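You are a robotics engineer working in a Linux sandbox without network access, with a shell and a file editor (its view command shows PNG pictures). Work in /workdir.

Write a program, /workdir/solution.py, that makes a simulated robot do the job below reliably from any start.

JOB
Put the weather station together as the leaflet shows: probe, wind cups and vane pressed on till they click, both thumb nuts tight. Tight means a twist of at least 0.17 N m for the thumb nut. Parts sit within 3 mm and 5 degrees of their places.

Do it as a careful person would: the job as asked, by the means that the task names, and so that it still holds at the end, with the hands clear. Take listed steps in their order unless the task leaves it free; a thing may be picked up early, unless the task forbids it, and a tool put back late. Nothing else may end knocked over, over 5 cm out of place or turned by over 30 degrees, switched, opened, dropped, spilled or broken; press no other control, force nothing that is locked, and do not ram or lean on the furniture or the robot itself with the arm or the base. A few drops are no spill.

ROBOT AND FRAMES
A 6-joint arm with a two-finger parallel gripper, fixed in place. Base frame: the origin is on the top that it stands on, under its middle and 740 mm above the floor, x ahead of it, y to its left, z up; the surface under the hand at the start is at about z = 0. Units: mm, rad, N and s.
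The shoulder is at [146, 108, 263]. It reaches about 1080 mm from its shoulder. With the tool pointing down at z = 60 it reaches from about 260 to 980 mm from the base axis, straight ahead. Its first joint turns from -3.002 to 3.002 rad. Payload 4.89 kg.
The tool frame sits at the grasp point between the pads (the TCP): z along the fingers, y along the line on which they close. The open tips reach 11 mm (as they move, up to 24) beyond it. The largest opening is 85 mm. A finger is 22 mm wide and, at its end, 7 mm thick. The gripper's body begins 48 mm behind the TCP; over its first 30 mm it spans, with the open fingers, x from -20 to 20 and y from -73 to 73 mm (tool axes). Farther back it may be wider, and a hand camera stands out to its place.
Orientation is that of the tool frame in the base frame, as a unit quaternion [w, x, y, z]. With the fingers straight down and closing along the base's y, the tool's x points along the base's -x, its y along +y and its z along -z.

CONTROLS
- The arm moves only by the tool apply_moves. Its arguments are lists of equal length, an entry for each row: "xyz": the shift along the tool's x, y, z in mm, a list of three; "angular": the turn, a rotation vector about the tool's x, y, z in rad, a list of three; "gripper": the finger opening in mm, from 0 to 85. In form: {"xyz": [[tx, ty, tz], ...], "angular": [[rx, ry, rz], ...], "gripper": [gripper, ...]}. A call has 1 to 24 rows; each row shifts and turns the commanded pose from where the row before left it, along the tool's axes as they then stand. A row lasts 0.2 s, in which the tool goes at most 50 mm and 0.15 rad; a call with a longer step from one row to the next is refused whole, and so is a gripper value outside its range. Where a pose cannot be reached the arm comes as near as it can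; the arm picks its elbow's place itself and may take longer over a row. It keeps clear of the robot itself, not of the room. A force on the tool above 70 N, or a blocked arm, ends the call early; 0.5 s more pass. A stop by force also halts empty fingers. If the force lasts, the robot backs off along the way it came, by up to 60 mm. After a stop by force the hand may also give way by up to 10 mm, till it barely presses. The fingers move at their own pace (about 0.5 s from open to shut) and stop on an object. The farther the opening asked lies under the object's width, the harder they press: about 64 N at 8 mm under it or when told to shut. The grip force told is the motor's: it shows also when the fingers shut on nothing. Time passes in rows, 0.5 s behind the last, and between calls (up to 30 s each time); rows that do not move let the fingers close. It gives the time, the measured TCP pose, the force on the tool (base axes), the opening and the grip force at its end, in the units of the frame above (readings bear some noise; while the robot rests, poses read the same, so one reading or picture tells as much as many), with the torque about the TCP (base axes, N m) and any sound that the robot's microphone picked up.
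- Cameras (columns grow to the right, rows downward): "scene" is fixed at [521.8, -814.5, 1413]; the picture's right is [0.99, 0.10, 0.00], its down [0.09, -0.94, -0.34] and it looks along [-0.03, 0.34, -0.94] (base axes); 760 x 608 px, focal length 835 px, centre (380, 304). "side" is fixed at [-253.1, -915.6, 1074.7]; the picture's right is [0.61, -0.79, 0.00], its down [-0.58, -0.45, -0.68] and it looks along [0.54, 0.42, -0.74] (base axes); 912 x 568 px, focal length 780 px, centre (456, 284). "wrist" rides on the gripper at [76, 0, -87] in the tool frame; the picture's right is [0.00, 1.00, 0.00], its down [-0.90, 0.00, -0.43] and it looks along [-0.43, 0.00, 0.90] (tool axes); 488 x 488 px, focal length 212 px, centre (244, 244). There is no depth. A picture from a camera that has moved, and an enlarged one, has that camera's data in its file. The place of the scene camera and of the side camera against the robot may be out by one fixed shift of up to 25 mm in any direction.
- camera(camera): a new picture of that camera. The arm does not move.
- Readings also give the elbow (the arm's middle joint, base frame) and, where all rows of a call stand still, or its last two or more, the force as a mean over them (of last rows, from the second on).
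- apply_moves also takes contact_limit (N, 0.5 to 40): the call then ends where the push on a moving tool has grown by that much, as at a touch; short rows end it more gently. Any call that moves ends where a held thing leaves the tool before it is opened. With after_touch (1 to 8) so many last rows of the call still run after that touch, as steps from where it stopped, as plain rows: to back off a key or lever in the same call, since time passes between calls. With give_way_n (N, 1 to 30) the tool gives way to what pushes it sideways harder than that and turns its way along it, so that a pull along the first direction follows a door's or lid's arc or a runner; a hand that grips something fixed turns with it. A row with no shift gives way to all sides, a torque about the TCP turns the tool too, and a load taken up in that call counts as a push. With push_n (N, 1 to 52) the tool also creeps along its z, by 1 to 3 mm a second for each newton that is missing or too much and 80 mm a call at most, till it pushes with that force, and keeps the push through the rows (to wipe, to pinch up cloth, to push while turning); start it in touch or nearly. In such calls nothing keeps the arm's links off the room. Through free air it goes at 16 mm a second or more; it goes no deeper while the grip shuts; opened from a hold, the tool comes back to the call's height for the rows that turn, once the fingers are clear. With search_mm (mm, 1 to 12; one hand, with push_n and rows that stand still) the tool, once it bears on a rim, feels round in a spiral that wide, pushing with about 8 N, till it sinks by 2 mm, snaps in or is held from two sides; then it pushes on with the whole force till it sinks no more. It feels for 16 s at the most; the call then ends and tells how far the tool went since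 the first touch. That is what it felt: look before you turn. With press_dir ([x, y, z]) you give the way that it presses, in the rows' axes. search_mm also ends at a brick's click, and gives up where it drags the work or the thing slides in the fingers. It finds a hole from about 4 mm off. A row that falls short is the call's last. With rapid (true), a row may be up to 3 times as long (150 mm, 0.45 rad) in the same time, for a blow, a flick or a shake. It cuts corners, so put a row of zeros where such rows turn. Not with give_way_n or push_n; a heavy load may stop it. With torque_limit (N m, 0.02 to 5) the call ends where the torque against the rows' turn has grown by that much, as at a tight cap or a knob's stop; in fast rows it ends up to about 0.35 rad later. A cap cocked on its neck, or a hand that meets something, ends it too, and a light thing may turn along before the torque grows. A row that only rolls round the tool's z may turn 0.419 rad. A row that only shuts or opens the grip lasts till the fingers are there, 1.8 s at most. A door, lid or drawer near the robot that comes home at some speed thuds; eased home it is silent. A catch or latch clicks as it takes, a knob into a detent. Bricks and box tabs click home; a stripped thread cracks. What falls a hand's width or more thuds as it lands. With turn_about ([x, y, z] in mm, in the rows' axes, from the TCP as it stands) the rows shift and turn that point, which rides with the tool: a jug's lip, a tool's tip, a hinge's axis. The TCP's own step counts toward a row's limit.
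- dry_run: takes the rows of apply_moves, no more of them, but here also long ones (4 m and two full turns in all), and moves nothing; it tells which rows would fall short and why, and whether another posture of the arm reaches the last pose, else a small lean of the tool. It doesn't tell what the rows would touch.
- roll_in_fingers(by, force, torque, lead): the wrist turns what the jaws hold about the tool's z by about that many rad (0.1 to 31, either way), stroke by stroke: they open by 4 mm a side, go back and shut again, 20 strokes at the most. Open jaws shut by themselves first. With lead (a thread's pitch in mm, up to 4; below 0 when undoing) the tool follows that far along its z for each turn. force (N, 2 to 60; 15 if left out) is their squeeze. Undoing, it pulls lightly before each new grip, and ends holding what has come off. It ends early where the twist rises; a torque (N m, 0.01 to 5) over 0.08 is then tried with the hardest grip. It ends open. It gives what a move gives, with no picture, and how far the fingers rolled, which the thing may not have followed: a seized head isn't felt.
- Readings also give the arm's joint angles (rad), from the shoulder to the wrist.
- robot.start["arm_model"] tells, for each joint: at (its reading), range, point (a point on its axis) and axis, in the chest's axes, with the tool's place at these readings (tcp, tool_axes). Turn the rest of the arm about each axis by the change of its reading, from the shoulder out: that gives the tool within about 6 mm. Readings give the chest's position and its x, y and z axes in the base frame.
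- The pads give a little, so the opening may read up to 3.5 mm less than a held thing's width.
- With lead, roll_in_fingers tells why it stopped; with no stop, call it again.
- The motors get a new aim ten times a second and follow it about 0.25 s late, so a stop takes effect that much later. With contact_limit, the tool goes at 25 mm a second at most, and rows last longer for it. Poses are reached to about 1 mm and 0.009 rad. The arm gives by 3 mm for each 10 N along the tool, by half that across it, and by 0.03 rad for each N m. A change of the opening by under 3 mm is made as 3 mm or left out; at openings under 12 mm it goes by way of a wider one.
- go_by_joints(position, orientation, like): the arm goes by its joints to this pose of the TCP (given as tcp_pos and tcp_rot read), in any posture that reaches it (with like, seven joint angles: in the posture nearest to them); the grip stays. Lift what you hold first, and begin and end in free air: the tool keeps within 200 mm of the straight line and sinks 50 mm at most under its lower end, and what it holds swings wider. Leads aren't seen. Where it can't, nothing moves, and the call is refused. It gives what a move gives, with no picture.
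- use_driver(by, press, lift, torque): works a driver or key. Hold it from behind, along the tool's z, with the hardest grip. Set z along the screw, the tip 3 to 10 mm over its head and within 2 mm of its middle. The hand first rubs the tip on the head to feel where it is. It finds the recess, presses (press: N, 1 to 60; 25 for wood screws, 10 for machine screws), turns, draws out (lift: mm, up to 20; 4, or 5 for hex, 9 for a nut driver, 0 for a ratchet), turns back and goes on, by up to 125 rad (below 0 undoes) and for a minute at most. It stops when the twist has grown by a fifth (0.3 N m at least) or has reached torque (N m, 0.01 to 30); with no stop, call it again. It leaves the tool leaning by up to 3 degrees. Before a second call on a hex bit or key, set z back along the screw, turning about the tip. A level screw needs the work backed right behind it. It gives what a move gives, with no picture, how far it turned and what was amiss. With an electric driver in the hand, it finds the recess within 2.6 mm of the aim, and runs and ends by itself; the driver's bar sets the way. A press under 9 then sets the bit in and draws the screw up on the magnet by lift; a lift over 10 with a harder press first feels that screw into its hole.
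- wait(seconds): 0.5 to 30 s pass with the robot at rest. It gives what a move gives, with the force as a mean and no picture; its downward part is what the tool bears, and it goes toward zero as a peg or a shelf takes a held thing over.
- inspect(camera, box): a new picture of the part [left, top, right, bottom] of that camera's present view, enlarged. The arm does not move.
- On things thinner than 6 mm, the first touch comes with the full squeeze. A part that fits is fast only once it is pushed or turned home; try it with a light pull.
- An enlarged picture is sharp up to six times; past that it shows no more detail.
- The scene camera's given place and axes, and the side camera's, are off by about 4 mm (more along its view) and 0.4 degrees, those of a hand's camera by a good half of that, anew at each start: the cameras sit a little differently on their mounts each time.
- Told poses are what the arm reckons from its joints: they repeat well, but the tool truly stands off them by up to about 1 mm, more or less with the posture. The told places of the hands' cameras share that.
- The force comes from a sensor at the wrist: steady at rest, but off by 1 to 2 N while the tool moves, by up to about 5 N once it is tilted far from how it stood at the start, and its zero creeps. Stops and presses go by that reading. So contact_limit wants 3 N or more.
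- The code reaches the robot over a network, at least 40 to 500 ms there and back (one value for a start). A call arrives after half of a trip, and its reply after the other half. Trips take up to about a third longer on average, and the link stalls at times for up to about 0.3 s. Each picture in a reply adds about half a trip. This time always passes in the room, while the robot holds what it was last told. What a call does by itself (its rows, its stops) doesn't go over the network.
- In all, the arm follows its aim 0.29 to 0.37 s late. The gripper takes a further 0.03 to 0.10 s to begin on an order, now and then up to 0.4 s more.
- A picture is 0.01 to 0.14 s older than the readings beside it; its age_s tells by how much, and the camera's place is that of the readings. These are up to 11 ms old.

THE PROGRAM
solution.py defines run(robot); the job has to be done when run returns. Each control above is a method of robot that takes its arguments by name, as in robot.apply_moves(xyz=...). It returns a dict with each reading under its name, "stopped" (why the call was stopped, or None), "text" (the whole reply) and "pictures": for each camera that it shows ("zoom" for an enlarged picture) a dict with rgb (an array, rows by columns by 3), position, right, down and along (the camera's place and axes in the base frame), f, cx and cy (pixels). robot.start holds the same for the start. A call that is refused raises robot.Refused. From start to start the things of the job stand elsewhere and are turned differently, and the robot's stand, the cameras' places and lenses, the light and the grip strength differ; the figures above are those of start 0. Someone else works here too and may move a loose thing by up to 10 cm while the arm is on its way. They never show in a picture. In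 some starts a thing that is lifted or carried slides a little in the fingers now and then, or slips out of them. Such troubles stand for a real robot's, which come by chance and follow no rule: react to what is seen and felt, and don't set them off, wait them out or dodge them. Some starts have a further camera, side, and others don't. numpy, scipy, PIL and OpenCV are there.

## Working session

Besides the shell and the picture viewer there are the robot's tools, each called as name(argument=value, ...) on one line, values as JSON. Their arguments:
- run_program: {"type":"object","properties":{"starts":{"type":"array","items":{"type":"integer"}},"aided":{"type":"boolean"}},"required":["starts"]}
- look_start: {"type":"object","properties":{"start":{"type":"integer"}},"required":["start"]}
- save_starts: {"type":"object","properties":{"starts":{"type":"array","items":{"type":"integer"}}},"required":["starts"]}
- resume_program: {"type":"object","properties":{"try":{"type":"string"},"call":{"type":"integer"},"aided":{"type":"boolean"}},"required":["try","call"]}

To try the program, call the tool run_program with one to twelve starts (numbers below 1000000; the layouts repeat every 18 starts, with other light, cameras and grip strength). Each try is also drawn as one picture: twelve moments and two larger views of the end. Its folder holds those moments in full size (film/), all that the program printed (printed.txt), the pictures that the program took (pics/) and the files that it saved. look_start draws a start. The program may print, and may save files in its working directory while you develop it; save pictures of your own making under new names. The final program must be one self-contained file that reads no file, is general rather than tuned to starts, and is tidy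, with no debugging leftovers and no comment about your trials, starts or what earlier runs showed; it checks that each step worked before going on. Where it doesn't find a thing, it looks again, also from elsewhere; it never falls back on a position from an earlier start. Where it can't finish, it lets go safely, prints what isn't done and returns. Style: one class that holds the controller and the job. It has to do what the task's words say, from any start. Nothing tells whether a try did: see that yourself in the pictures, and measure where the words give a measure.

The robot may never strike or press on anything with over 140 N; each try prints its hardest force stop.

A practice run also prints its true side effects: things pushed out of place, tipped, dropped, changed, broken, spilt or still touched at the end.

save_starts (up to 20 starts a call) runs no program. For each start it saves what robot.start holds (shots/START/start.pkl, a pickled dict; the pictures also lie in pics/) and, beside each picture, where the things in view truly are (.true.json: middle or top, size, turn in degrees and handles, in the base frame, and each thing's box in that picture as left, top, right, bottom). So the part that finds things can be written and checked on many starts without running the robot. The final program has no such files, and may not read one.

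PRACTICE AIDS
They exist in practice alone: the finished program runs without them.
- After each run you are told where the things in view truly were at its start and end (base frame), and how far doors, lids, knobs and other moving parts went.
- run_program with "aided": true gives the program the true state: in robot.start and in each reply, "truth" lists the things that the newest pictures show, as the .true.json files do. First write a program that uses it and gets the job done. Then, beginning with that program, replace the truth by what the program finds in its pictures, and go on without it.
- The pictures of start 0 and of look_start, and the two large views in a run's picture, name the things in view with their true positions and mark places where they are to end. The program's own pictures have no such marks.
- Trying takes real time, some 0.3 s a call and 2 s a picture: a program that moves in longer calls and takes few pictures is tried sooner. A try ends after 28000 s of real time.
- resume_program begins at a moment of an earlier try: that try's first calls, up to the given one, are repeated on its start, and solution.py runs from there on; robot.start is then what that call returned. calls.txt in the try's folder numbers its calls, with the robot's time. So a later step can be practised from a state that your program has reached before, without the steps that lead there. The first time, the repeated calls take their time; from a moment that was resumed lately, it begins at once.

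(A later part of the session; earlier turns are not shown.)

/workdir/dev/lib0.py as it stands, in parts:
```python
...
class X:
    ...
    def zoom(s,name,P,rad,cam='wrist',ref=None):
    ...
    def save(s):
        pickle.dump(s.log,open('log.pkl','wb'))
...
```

View /workdir/dev/view/a.png

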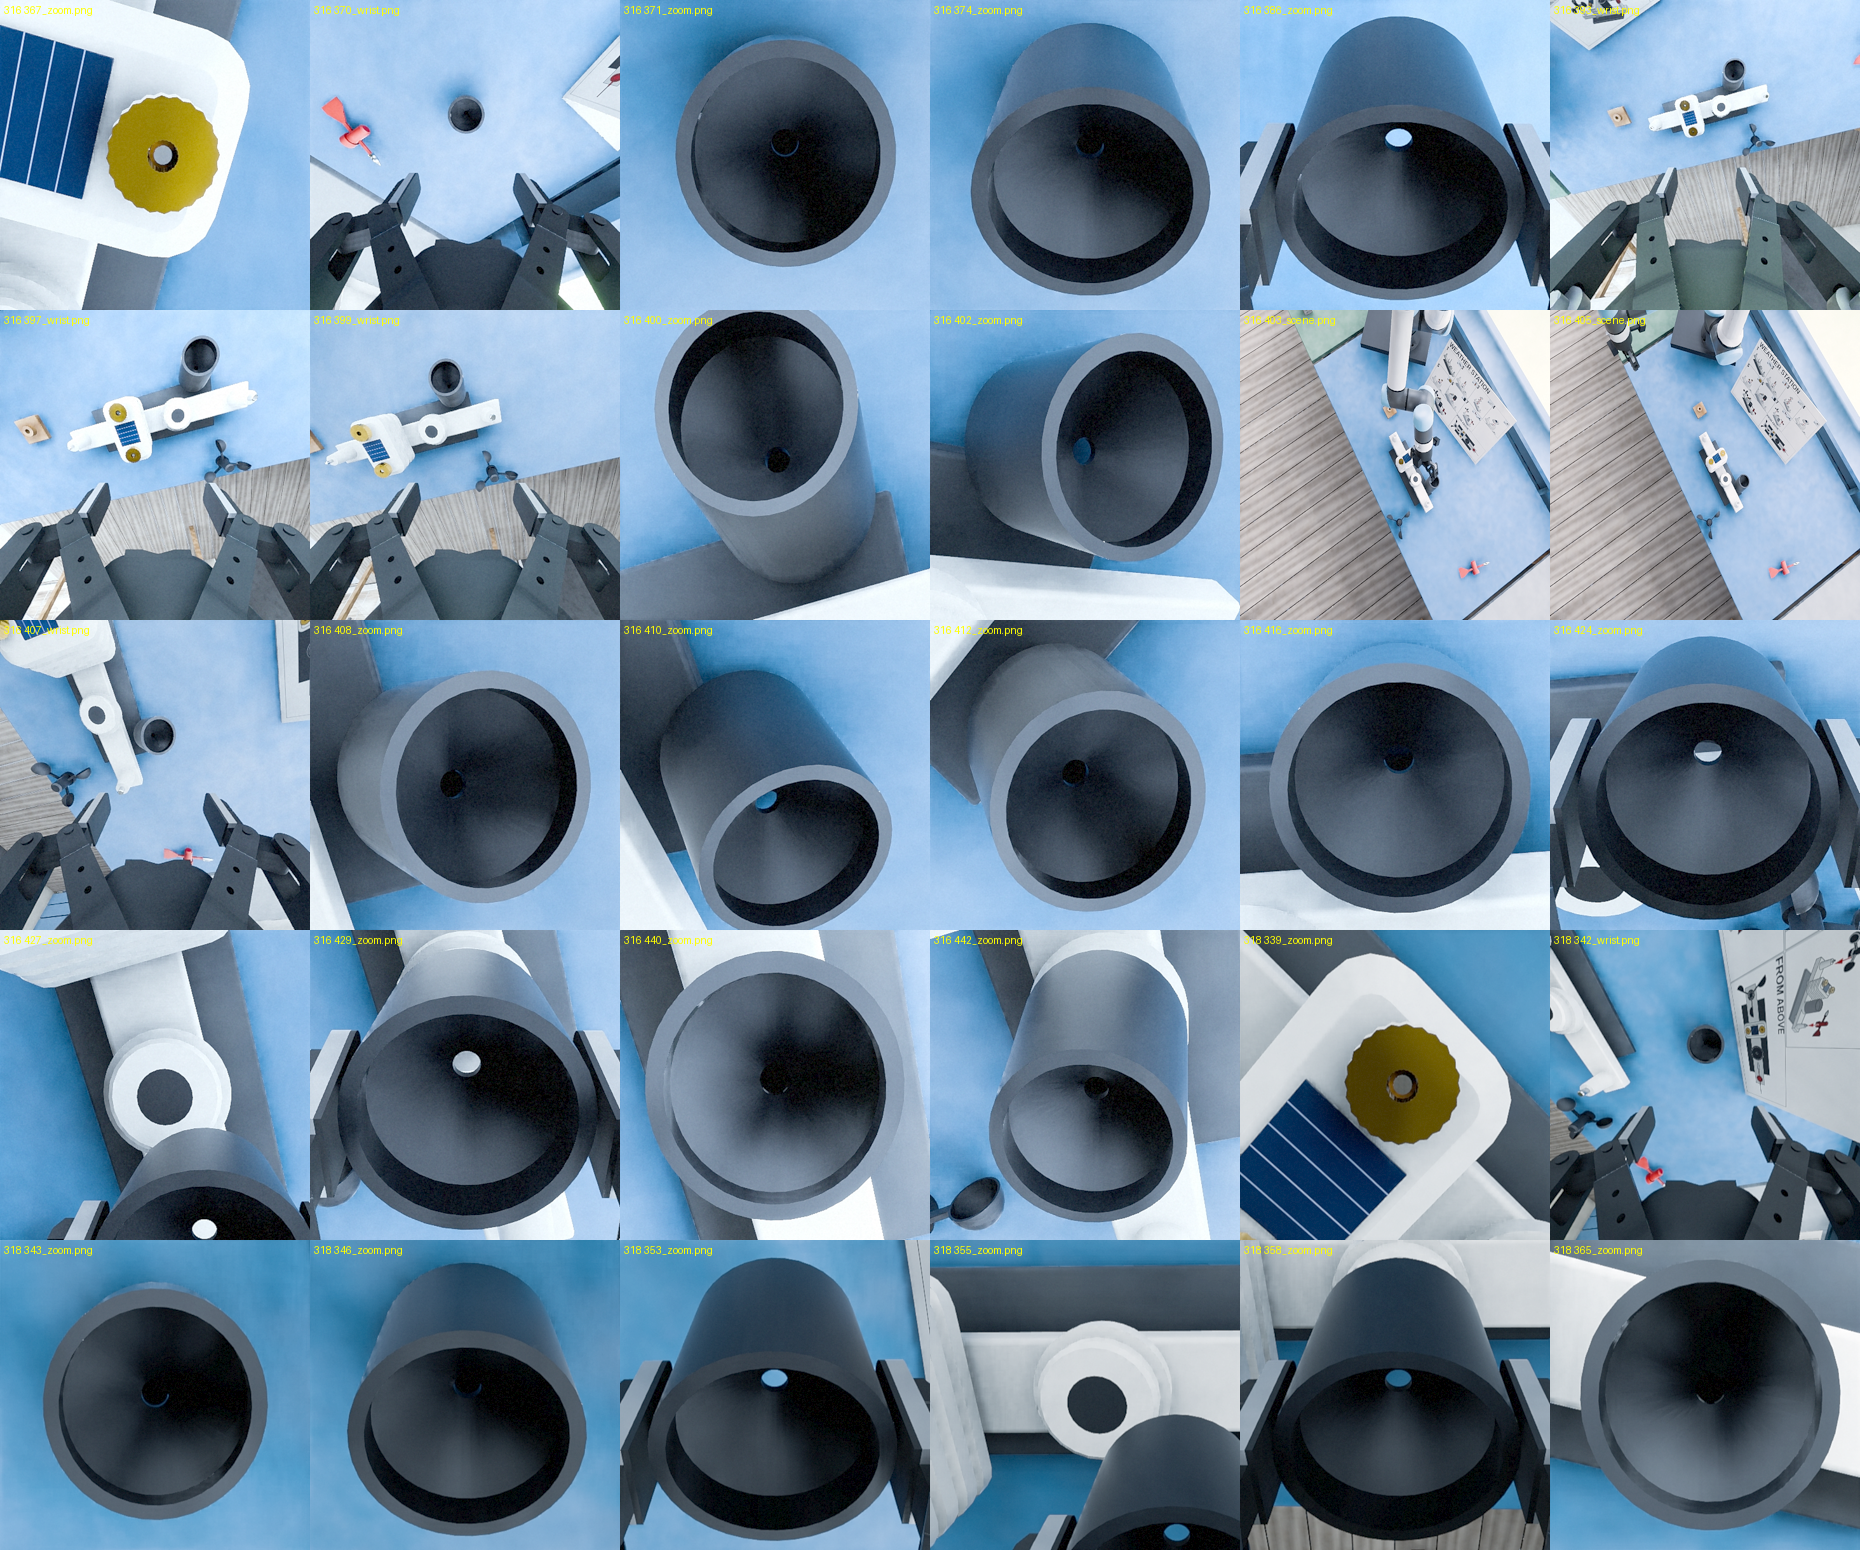

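run_program(starts=[320,321,322,323,324,325,326,327])

```text
start 320: the program ran to its end; ended at 1056 s after 473 calls; force stops 0; side effects: none; picture: runs/067_start320/film.png
truly, at the start (base frame, mm): weather station base middle [315.0, 490.0, 66.0], turned 91.0 degrees; louver plate middle [442.0, 395.0, 8.0], turned -51.0 degrees; louver plate middle [395.0, 224.0, 8.0], turned 179.0 degrees; louver plate middle [165.0, 444.0, 8.0], turned -14.0 degrees; solar lid middle [414.0, 96.0, 9.0], turned -86.0 degrees; rain funnel middle [460.0, 633.0, 30.0], turned -161.0 degrees; temperature probe middle [317.0, 210.0, 8.0], turned 51.0 degrees; thumb nut middle [420.0, 528.0, 7.0], turned 119.0 degrees; thumb nut middle [475.0, 482.0, 7.0], turned -91.0 degrees; wind cup wheel middle [322.0, 828.0, 25.0], turned -174.0 degrees; wind vane middle [168.0, 911.0, 14.0], turned 141.0 degrees
truly, at the end (base frame, mm): weather station base middle [314.0, 490.0, 66.0], turned 91.0 degrees; louver plate middle [315.0, 447.0, 80.0], turned -89.0 degrees; louver plate middle [315.0, 447.0, 64.0], turned 91.0 degrees; louver plate middle [316.0, 447.0, 96.0], turned -89.0 degrees; solar lid middle [315.0, 448.0, 113.0], turned -89.0 degrees; rain funnel middle [313.0, 532.0, 94.0], turned 170.0 degrees; temperature probe middle [315.0, 447.0, 80.0], turned -90.0 degrees; thumb nut middle [347.0, 448.0, 127.0], turned 112.0 degrees; thumb nut middle [283.0, 446.0, 127.0], turned -135.0 degrees; wind cup wheel middle [306.0, 330.0, 120.0], turned -149.0 degrees; wind vane middle [311.0, 642.0, 120.0], turned 90.0 degrees; weather station leaflet middle [-37.0, 372.0, 133.0], turned 86.0 degrees
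louver plate 1: the plate is no longer where it was
The weather station is assembled.

start 321: the program ran to its end; ended at 1456 s after 664 calls; force stops 0; side effects: none; picture: runs/067_start321/film.png
truly, at the start (base frame, mm): weather station base middle [297.0, -462.0, 66.0], turned 90.0 degrees; louver plate middle [260.0, -844.0, 8.0], turned 82.0 degrees; louver plate middle [413.0, -599.0, 8.0], turned 12.0 degrees; louver plate middle [410.0, -772.0, 8.0], turned 41.0 degrees; solar lid middle [250.0, -927.0, 9.0], turned -91.0 degrees; rain funnel middle [155.0, -401.0, 30.0], turned -151.0 degrees; temperature probe middle [490.0, -591.0, 8.0], turned 9.0 degrees; thumb nut middle [163.0, -521.0, 7.0], turned -50.0 degrees; thumb nut middle [438.0, -446.0, 7.0], turned -12.0 degrees; wind cup wheel middle [449.0, -290.0, 25.0], turned -8.0 degrees; wind vane middle [363.0, -71.0, 14.0], turned 141.0 degrees; weather station leaflet middle [-9.0, -518.0, 133.0], turned 91.0 degrees; probe holder middle [260.0, -750.0, 12.0], turned 90.0 degrees
truly, at the end (base frame, mm): weather station base middle [297.0, -461.0, 66.0], turned 90.0 degrees; louver plate middle [296.0, -504.0, 80.0], turned 90.0 degrees; louver plate middle [298.0, -503.0, 64.0], turned 90.0 degrees; louver plate middle [296.0, -504.0, 96.0], turned 90.0 degrees; solar lid middle [296.0, -504.0, 113.0], turned -90.0 degrees; rain funnel middle [297.0, -419.0, 94.0], turned -91.0 degrees; temperature probe middle [297.0, -504.0, 80.0], turned 65.0 degrees; thumb nut middle [329.0, -504.0, 127.0], turned -95.0 degrees; thumb nut middle [265.0, -504.0, 127.0], turned 1.0 degrees; wind cup wheel middle [310.0, -620.0, 120.0], turned -30.0 degrees; wind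 vane middle [296.0, -309.0, 120.0], turned 90.0 degrees; weather station leaflet middle [-9.0, -518.0, 133.0], turned 91.0 degrees
thumb nut 1: it has slipped out of the fingers
thumb nut 1: it has slipped out of the fingers
thumb nut 1: it has slipped out of the fingers
wind vane: the vane does not sit in the fingers as it should
The weather station is assembled.

start 322: the program ran to its end; ended at 1046 s after 463 calls; force stops 0; side effects: none; picture: runs/067_start322/film.png
truly, at the start (base frame, mm): weather station base middle [497.0, 143.0, 66.0], turned 45.0 degrees; louver plate middle [281.0, 117.0, 8.0], turned 108.0 degrees; louver plate middle [419.0, -115.0, 8.0], turned -168.0 degrees; louver plate middle [264.0, -135.0, 8.0], turned 63.0 degrees; solar lid middle [225.0, -300.0, 9.0], turned 125.0 degrees; rain funnel middle [656.0, 372.0, 30.0], turned -129.0 degrees; temperature probe middle [424.0, 249.0, 8.0], turned 168.0 degrees; thumb nut middle [510.0, 323.0, 7.0], turned -4.0 degrees; thumb nut middle [508.0, 34.0, 7.0], turned -75.0 degrees; wind cup wheel middle [762.0, 296.0, 25.0], turned 157.0 degrees; wind vane middle [817.0, 483.0, 14.0], turned -33.0 degrees; weather station leaflet middle [224.0, 345.0, 133.0], turned 41.0 degrees
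truly, at the end (base frame, mm): weather station base middle [496.0, 143.0, 66.0], turned 45.0 degrees; louver plate middle [467.0, 114.0, 96.0], turned 45.0 degrees; louver plate middle [466.0, 114.0, 64.0], turned -135.0 degrees; louver plate middle [466.0, 114.0, 80.0], turned 45.0 degrees; solar lid middle [467.0, 113.0, 113.0], turned -135.0 degrees; rain funnel middle [527.0, 173.0, 94.0], turned -174.0 degrees; temperature probe middle [466.0, 113.0, 81.0], turned 67.0 degrees; thumb nut middle [444.0, 136.0, 127.0], turned -106.0 degrees; thumb nut middle [489.0, 91.0, 127.0], turned -82.0 degrees; wind cup wheel middle [375.0, 39.0, 120.0], turned 165.0 degrees; wind vane middle [604.0, 251.0, 120.0], turned 44.0 degrees
The weather station is assembled.

start 323: the program ran to its end; ended at 1117 s after 519 calls; force stops 0; side effects: none; picture: runs/067_start323/film.png
truly, at the start (base frame, mm): weather station base middle [578.0, 155.0, 66.0], turned 50.0 degrees; louver plate middle [279.0, -91.0, 8.0], turned -52.0 degrees; louver plate middle [538.0, -57.0, 8.0], turned 119.0 degrees; louver plate middle [437.0, -167.0, 8.0], turned 147.0 degrees; solar lid middle [220.0, -235.0, 9.0], turned 141.0 degrees; rain funnel middle [789.0, 201.0, 30.0], turned 60.0 degrees; temperature probe middle [356.0, 73.0, 8.0], turned 115.0 degrees; thumb nut middle [453.0, 291.0, 7.0], turned 10.0 degrees; thumb nut middle [663.0, 96.0, 7.0], turned 41.0 degrees; wind cup wheel middle [870.0, 533.0, 25.0], turned -33.0 degrees; wind vane middle [811.0, 393.0, 14.0], turned 145.0 degrees; probe holder middle [361.0, -7.0, 12.0], turned 45.0 degrees
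truly, at the end (base frame, mm): weather station base middle [577.0, 155.0, 66.0], turned 50.0 degrees; louver plate middle [550.0, 122.0, 96.0], turned 50.0 degrees; louver plate middle [550.0, 122.0, 64.0], turned 50.0 degrees; louver plate middle [550.0, 122.0, 80.0], turned -130.0 degrees; solar lid middle [551.0, 123.0, 113.0], turned -130.0 degrees; rain funnel middle [605.0, 187.0, 94.0], turned 106.0 degrees; temperature probe middle [550.0, 123.0, 80.0], turned -137.0 degrees; thumb nut middle [525.0, 143.0, 127.0], turned -90.0 degrees; thumb nut middle [574.0, 102.0, 127.0], turned -78.0 degrees; wind cup wheel middle [465.0, 41.0, 120.0], turned 170.0 degrees; wind vane middle [676.0, 272.0, 120.0], turned 50.0 degrees; weather station leaflet middle [347.0, 410.0, 133.0], turned 50.0 degrees
solar lid: it has slipped out of the fingers
The weather station is assembled.

start 324: the program ran to its end; ended at 1163 s after 484 calls; force stops 0; side effects: none; picture: runs/067_start324/film.png
truly, at the start (base frame, mm): weather station base middle [503.0, -250.0, 66.0], turned 0.0 degrees; louver plate middle [368.0, -141.0, 8.0], turned 107.0 degrees; louver plate middle [238.0, -333.0, 8.0], turned 13.0 degrees; louver plate middle [126.0, -351.0, 8.0], turned 126.0 degrees; solar lid middle [338.0, -370.0, 9.0], turned 165.0 degrees; rain funnel middle [812.0, -251.0, 30.0], turned 124.0 degrees; temperature probe middle [96.0, -292.0, 8.0], turned -34.0 degrees; thumb nut middle [481.0, -134.0, 7.0], turned -12.0 degrees; thumb nut middle [575.0, -434.0, 7.0], turned -162.0 degrees; wind cup wheel middle [756.0, -392.0, 25.0], turned 178.0 degrees; wind vane middle [908.0, -117.0, 14.0], turned 15.0 degrees; weather station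 leaflet middle [553.0, 37.0, 133.0], turned -7.0 degrees; probe holder middle [250.0, -210.0, 12.0], turned 0.0 degrees
truly, at the end (base frame, mm): weather station base middle [502.0, -249.0, 66.0], turned 0.0 degrees; louver plate middle [460.0, -249.0, 96.0], turned 0.0 degrees; louver plate middle [459.0, -250.0, 64.0], turned 0.0 degrees; louver plate middle [460.0, -250.0, 80.0], turned 180.0 degrees; solar lid middle [460.0, -250.0, 113.0], turned 180.0 degrees; rain funnel middle [545.0, -250.0, 94.0], turned 124.0 degrees; temperature probe middle [460.0, -249.0, 81.0], turned -178.0 degrees; thumb nut middle [459.0, -281.0, 127.0], turned 0.0 degrees; thumb nut middle [460.0, -217.0, 127.0], turned -150.0 degrees; wind cup wheel middle [343.0, -261.0, 120.0], turned -120.0 degrees; wind vane middle [655.0, -250.0, 120.0], turned 0.0 degrees; weather station leaflet middle [553.0, 37.0, 133.0], turned -7.0 degrees
thumb nut 1: it has slipped out of the fingers
wind vane: it has slipped out of the fingers
The weather station is assembled.

start 325: the program ran to its end; ended at 1017 s after 481 calls; force stops 0; side effects: none; picture: runs/067_start325/film.png
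truly, at the start (base frame, mm): weather station base middle [476.0, -229.0, 66.0], turned 175.0 degrees; louver plate middle [792.0, -264.0, 8.0], turned -87.0 degrees; louver plate middle [717.0, 28.0, 8.0], turned 122.0 degrees; louver plate middle [851.0, -12.0, 8.0], turned -25.0 degrees; solar lid middle [955.0, 16.0, 9.0], turned 11.0 degrees; rain funnel middle [363.0, -97.0, 30.0], turned -173.0 degrees; temperature probe middle [696.0, -183.0, 8.0], turned 147.0 degrees; thumb nut middle [618.0, 47.0, 7.0], turned 18.0 degrees; thumb nut middle [549.0, -53.0, 7.0], turned -97.0 degrees; wind cup wheel middle [368.0, 21.0, 25.0], turned 87.0 degrees; wind vane middle [184.0, -307.0, 14.0], turned 77.0 degrees; weather station leaflet middle [516.0, -421.0, 133.0], turned -177.0 degrees
truly, at the end (base frame, mm): weather station base middle [476.0, -228.0, 66.0], turned 175.0 degrees; louver plate middle [519.0, -233.0, 80.0], turned 175.0 degrees; louver plate middle [519.0, -233.0, 64.0], turned -5.0 degrees; louver plate middle [518.0, -232.0, 96.0], turned 175.0 degrees; solar lid middle [518.0, -232.0, 113.0], turned -5.0 degrees; rain funnel middle [434.0, -225.0, 94.0], turned 120.0 degrees; temperature probe middle [519.0, -232.0, 80.0], turned 175.0 degrees; thumb nut middle [521.0, -200.0, 127.0], turned -66.0 degrees; thumb nut middle [516.0, -264.0, 127.0], turned 174.0 degrees; wind cup wheel middle [636.0, -230.0, 120.0], turned 55.0 degrees; wind vane middle [324.0, -215.0, 120.0], turned 174.0 degrees; weather station leaflet middle [516.0, -421.0, 133.0], turned -177.0 degrees
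The weather station is assembled.

start 326: the program ran to its end; ended at 1241 s after 489 calls; force stops 0; side effects: none; picture: runs/067_start326/film.png
truly, at the start (base frame, mm): weather station base middle [600.0, 122.0, 66.0], turned -136.0 degrees; louver plate middle [233.0, -118.0, 8.0], turned -47.0 degrees; louver plate middle [465.0, -98.0, 8.0], turned -110.0 degrees; louver plate middle [436.0, -232.0, 8.0], turned 8.0 degrees; solar lid middle [213.0, -297.0, 9.0], turned 15.0 degrees; rain funnel middle [571.0, 272.0, 30.0], turned -2.0 degrees; temperature probe middle [560.0, -70.0, 8.0], turned -99.0 degrees; thumb nut middle [438.0, 89.0, 7.0], turned -120.0 degrees; thumb nut middle [688.0, 37.0, 7.0], turned 0.0 degrees; wind cup wheel middle [871.0, 290.0, 25.0], turned -53.0 degrees; wind vane middle [796.0, 480.0, 14.0], turned 171.0 degrees; weather station leaflet middle [380.0, 412.0, 133.0], turned 58.0 degrees; probe holder middle [361.0, -7.0, 12.0], turned 45.0 degrees
truly, at the end (base frame, mm): weather station base middle [599.0, 122.0, 66.0], turned -136.0 degrees; louver plate middle [630.0, 152.0, 96.0], turned -136.0 degrees; louver plate middle [630.0, 152.0, 64.0], turned -136.0 degrees; louver plate middle [630.0, 152.0, 80.0], turned 44.0 degrees; solar lid middle [630.0, 152.0, 113.0], turned 44.0 degrees; rain funnel middle [569.0, 92.0, 94.0], turned -78.0 degrees; temperature probe middle [630.0, 152.0, 80.0], turned -131.0 degrees; thumb nut middle [608.0, 175.0, 127.0], turned 163.0 degrees; thumb nut middle [652.0, 129.0, 127.0], turned -58.0 degrees; wind cup wheel middle [722.0, 224.0, 120.0], turned -16.0 degrees; wind vane middle [490.0, 16.0, 120.0], turned -136.0 degrees; probe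 holder middle [361.0, -7.0, 12.0], turned 45.0 degrees
louver plate 1: the plate is no longer where it was
The weather station is assembled.

start 327: the program ran to its end; ended at 1152 s after 490 calls; force stops 0; side effects: none; picture: runs/067_start327/film.png
truly, at the start (base frame, mm): weather station base middle [529.0, 215.0, 66.0], turned 20.0 degrees; louver plate middle [287.0, -71.0, 8.0], turned 46.0 degrees; louver plate middle [461.0, -73.0, 8.0], turned 38.0 degrees; louver plate middle [384.0, -210.0, 8.0], turned 4.0 degrees; solar lid middle [225.0, -228.0, 9.0], turned -132.0 degrees; rain funnel middle [827.0, 210.0, 30.0], turned -163.0 degrees; temperature probe middle [448.0, -145.0, 8.0], turned 143.0 degrees; thumb nut middle [650.0, 72.0, 7.0], turned -51.0 degrees; thumb nut middle [718.0, 121.0, 7.0], turned 9.0 degrees; wind cup wheel middle [826.0, 402.0, 25.0], turned 126.0 degrees; wind vane middle [617.0, 559.0, 14.0], turned -131.0 degrees; weather station leaflet middle [282.0, 339.0, 133.0], turned 42.0 degrees; probe holder middle [361.0, -7.0, 12.0], turned 45.0 degrees
truly, at the end (base frame, mm): weather station base middle [529.0, 215.0, 66.0], turned 20.0 degrees; louver plate middle [489.0, 199.0, 96.0], turned 21.0 degrees; louver plate middle [489.0, 199.0, 64.0], turned 21.0 degrees; louver plate middle [489.0, 200.0, 80.0], turned 21.0 degrees; solar lid middle [489.0, 199.0, 113.0], turned 21.0 degrees; rain funnel middle [569.0, 229.0, 94.0], turned -174.0 degrees; temperature probe middle [489.0, 200.0, 81.0], turned -6.0 degrees; thumb nut middle [500.0, 170.0, 127.0], turned -56.0 degrees; thumb nut middle [478.0, 230.0, 127.0], turned -32.0 degrees; wind cup wheel middle [375.0, 170.0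, 120.0], turned 140.0 degrees; wind vane middle [672.0, 268.0, 120.0], turned 21.0 degrees
The weather station is assembled.
```

```bash
cd /workdir; cmp solution.py dev/final_066.py && cmp solution.py runs/067_start327/solution.py && echo same; python3 - <<'E'
import glob, json
import numpy as np
from PIL import Image, ImageDraw
W=Image.new('RGB',(4*470,4*380))
for k,s in enumerate(range(320,328)):
    d=f'runs/067_start{s}'
    t=Image.open(sorted(glob.glob(d+'/film/*.png'))[-1]).convert('RGB')
    a=np.asarray(t); cols=np.nonzero(a.max((0,2))>0)[0]; t=t.crop((cols[0],0,cols[-1],t.height)); t.thumbnail((470,380))
    ImageDraw.Draw(t).text((4,4),str(s),fill='yellow'); W.paste(t,(470*(k%4),760*(k//4)))
    # last two close-ups in which brass fills much of the middle
    found=[]
    for f in sorted(glob.glob(d+'/pics/*zoom.png')):
        im=Image.open(f).convert('RGB'); b=np.asarray(im.resize((60,60))).astype(int)[15:45,15:45]
        brass=(b[...,0]>b[...,2]+35)&(b[...,1]>b[...,2]+25)&(b[...,1]>.68*b[...,0])
        if brass.mean()>.15: found.append((f,im))
    f,im=found[-1]; im=im.resize((380,380)); ImageDraw.Draw(im).text((4,4),f'{s} '+f.split('/')[-1],fill='red'); W.paste(im,(470*(k%4),760*(k//4)+380))
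W.save('dev/view/a.png')
E
for d in runs/066_start* runs/067_start*; do echo "$d slips $(grep -c slipped $d/printed.txt) notdone $(grep -c 'Not done' $d/printed.txt)"; done
```

```text
same
runs/066_start310 slips 0 notdone 0
runs/066_start311 slips 2 notdone 0
runs/066_start312 slips 2 notdone 0
runs/066_start313 slips 0 notdone 0
runs/066_start314 slips 0 notdone 0
runs/066_start315 slips 1 notdone 0
runs/066_start316 slips 1 notdone 0
runs/066_start317 slips 0 notdone 0
runs/066_start318 slips 0 notdone 0
runs/066_start319 slips 0 notdone 0
runs/067_start320 slips 0 notdone 0
runs/067_start321 slips 3 notdone 0
runs/067_start322 slips 0 notdone 0
runs/067_start323 slips 1 notdone 0
runs/067_start324 slips 2 notdone 0
runs/067_start325 slips 0 notdone 0
runs/067_start326 slips 0 notdone 0
runs/067_start327 slips 0 notdone 0
```

View /workdir/dev/view/a.png

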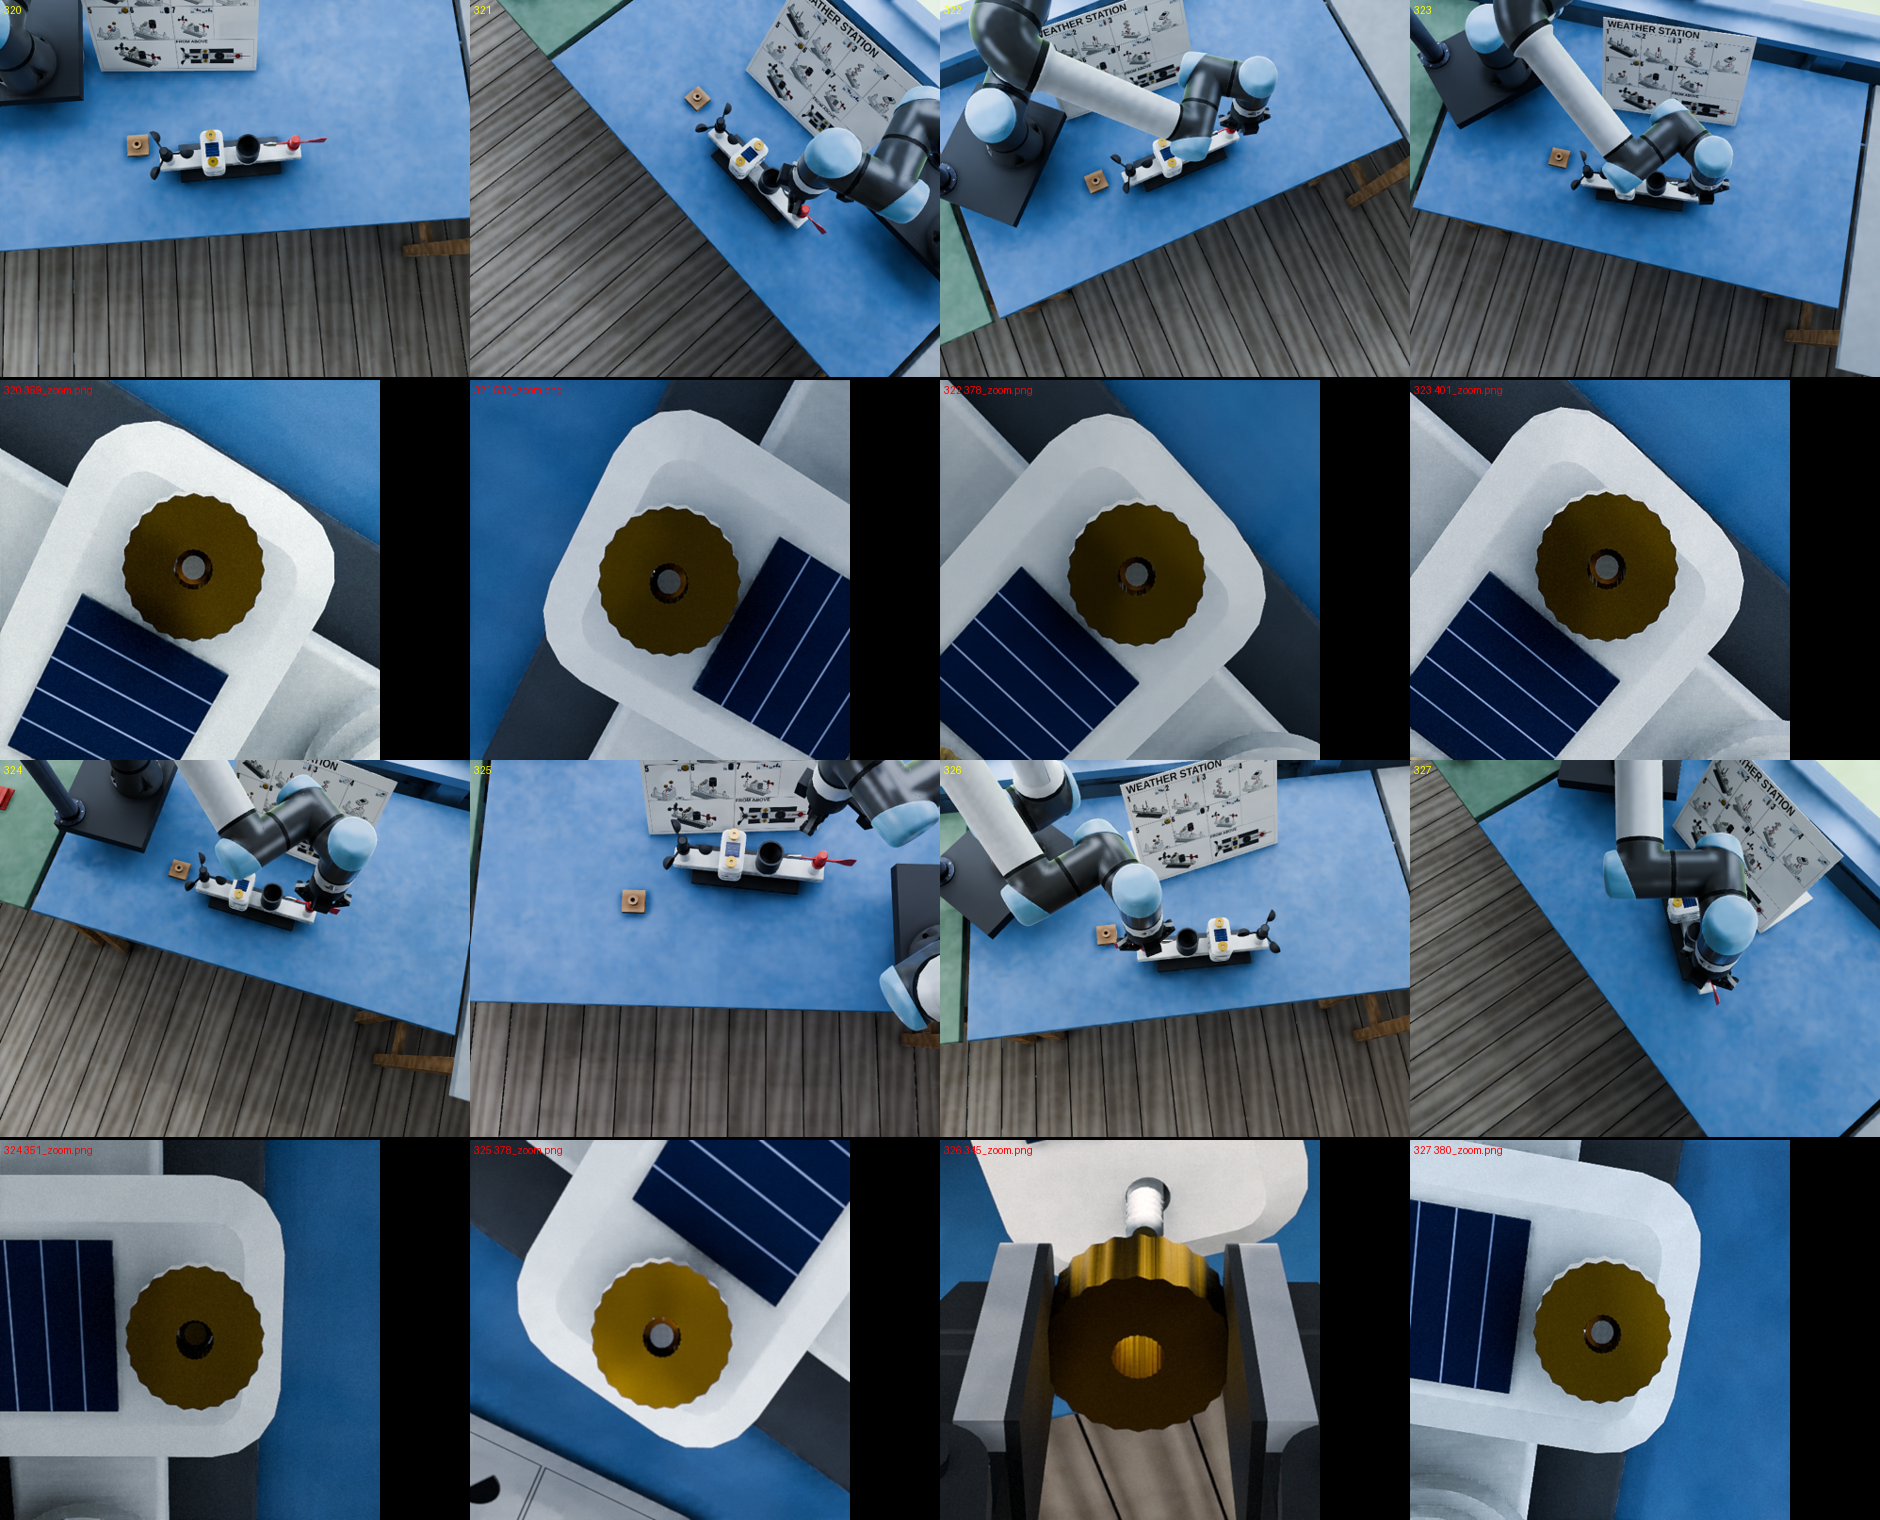

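```bash
cd /workdir && python3 - <<'E'
import glob, re
from PIL import Image, ImageDraw
W=Image.new('RGB',(4*400,2*400))
for k,d in enumerate(['runs/066_start311','runs/066_start315','runs/067_start321','runs/067_start324']):
    import numpy as np
    found=[]
    for f in sorted(glob.glob(d+'/pics/*zoom.png')):
        im=Image.open(f).convert('RGB'); b=np.asarray(im.resize((60,60))).astype(int)
        c=b[15:45,15:45]
        brass=(c[...,0]>c[...,2]+20)&(c[...,1]>c[...,2]+12)&(c[...,1]>.6*c[...,0])
        white=(b.min(2)>120).mean()
        if brass.mean()>.2 and white>.3: found.append((f,im))
    print(d,[f.split('/')[-1][:3] for f,_ in found])
    n=[int(f.split('/')[-1][:3]) for f,_ in found]
    ends=[i for i in range(len(n)) if i==len(n)-1 or n[i+1]-n[i]>0]
    pick=[found[len(found)//2-1],found[-1]]
    for j,(f,im) in enumerate(pick):
        im=im.resize((400,400)).point(lambda v:int(255*(v/255)**.7)); ImageDraw.Draw(im).text((4,4),d[-3:]+' '+f.split('/')[-1],fill='red'); W.paste(im,(400*k,400*j))
W.save('dev/view/a.png')
E
```

```text
runs/066_start311 ['367', '405', '443']
runs/066_start315 ['411', '447']
runs/067_start321 ['421', '457', '493', '532']
runs/067_start324 ['391']
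```

View /workdir/dev/view/a.png

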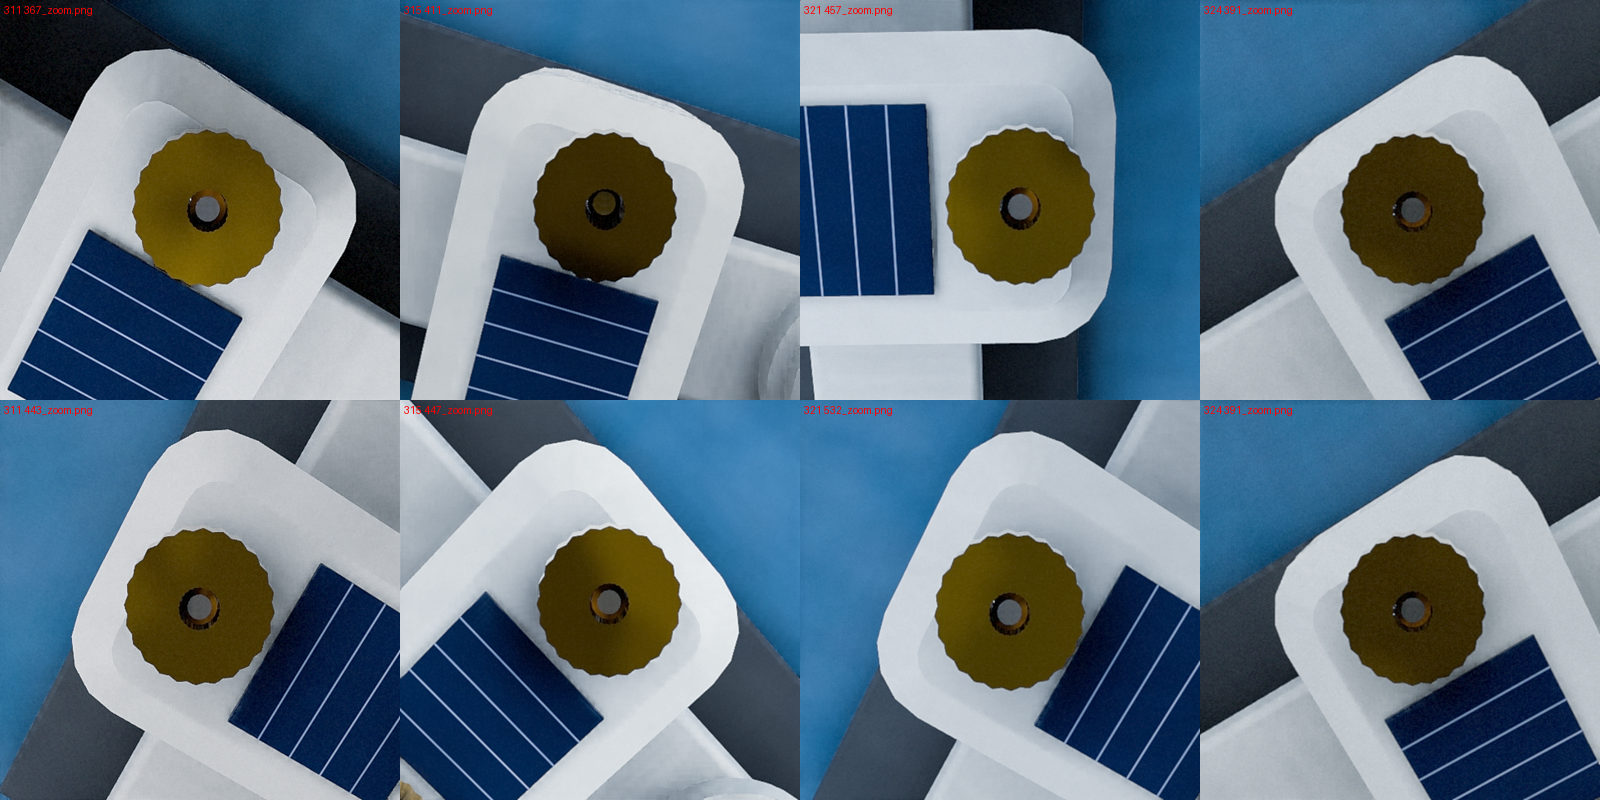

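```bash
cd /workdir && grep roll_in runs/067_start324/calls.txt; ls runs/067_start324/pics | grep png | awk -F_ '$1>265 && $1<335' | tr '\n' ' '; echo; ls runs/066_start315/pics | grep png | awk -F_ '$1>25 && $1<125' | tr '\n' ' '; python3 - <<'E'
import glob
from PIL import Image, ImageDraw
n=lambda x:int(x.split('/')[-1][:3])
a=[x for x in sorted(glob.glob('runs/067_start324/pics/*.png')) if 262<n(x)<325][-6:]
b=[x for x in sorted(glob.glob('runs/066_start315/pics/*.png')) if 25<n(x)<125 and 'wrist' in x][:6]
c=sorted(glob.glob('runs/066_start315/film/*.png'))[:6]
W=Image.new('RGB',(6*320,3*320))
for r,row in enumerate((a,b,c)):
    for k,x in enumerate(row):
        t=Image.open(x).convert('RGB')
        if r==2: t=t.crop((t.width//2-t.height//2,0,t.width//2+t.height//2,t.height))
        t=t.resize((320,320)); ImageDraw.Draw(t).text((4,4),x[14:17]+' '+x.split('/')[-1],fill='red'); W.paste(t,(320*k,320*r))
W.save('dev/view/a.png')
E
```

```text
258 528.0 s roll_in_fingers
265 596.8 s roll_in_fingers
268 632.5 s roll_in_fingers
318 780.0 s roll_in_fingers
325 849.1 s roll_in_fingers
332 880.7 s roll_in_fingers
268_zoom.png 270_zoom.png 281_zoom.png 322_zoom.png 325_wrist.png 326_zoom.png 328_zoom.png 332_zoom.png 
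028_zoom.png 030_zoom.png 033_zoom.png 035_zoom.png 038_zoom.png 040_zoom.png 043_zoom.png 045_zoom.png 048_zoom.png 049_scene.png 053_scene.png 057_wrist.png 058_zoom.png 071_wrist.png 074_zoom.png 076_zoom.png 078_zoom.png 081_zoom.png 083_zoom.png 085_zoom.png 088_zoom.png 090_zoom.png 092_zoom.png 096_wrist.png 097_zoom.png 101_zoom.png 109_zoom.png 113_zoom.png 115_zoom.png 
```

View /workdir/dev/view/a.png

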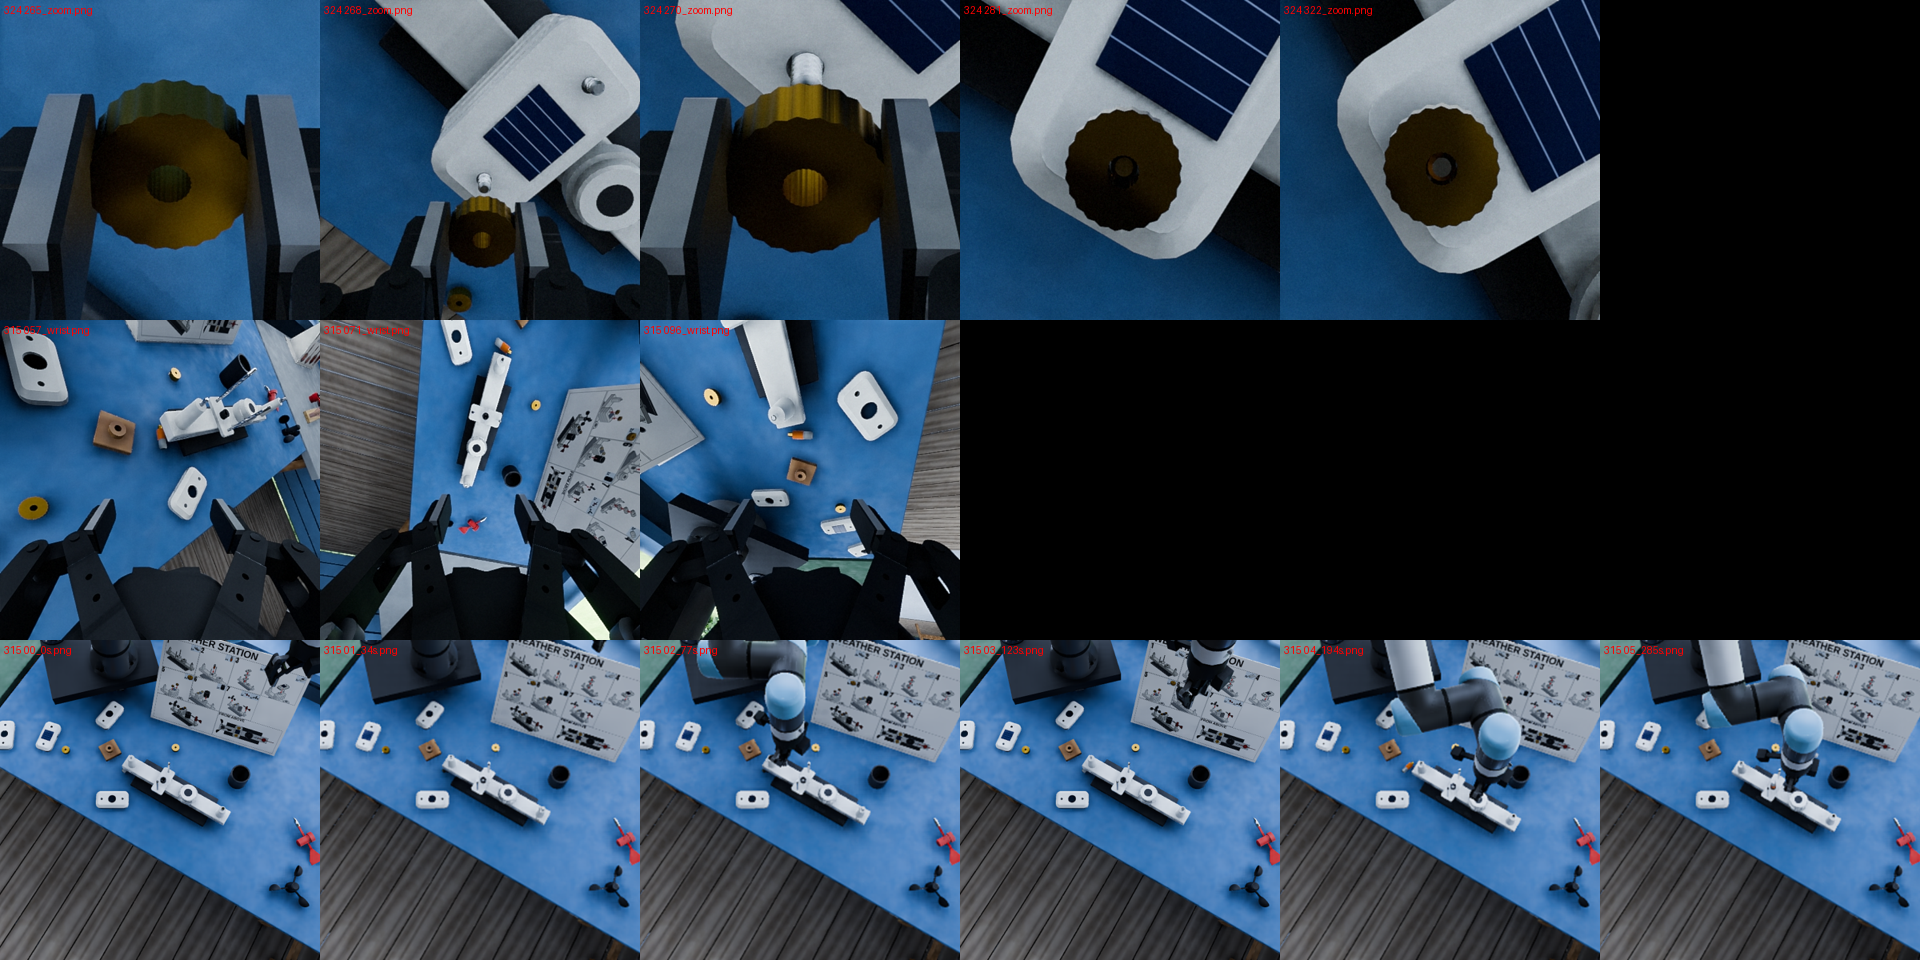

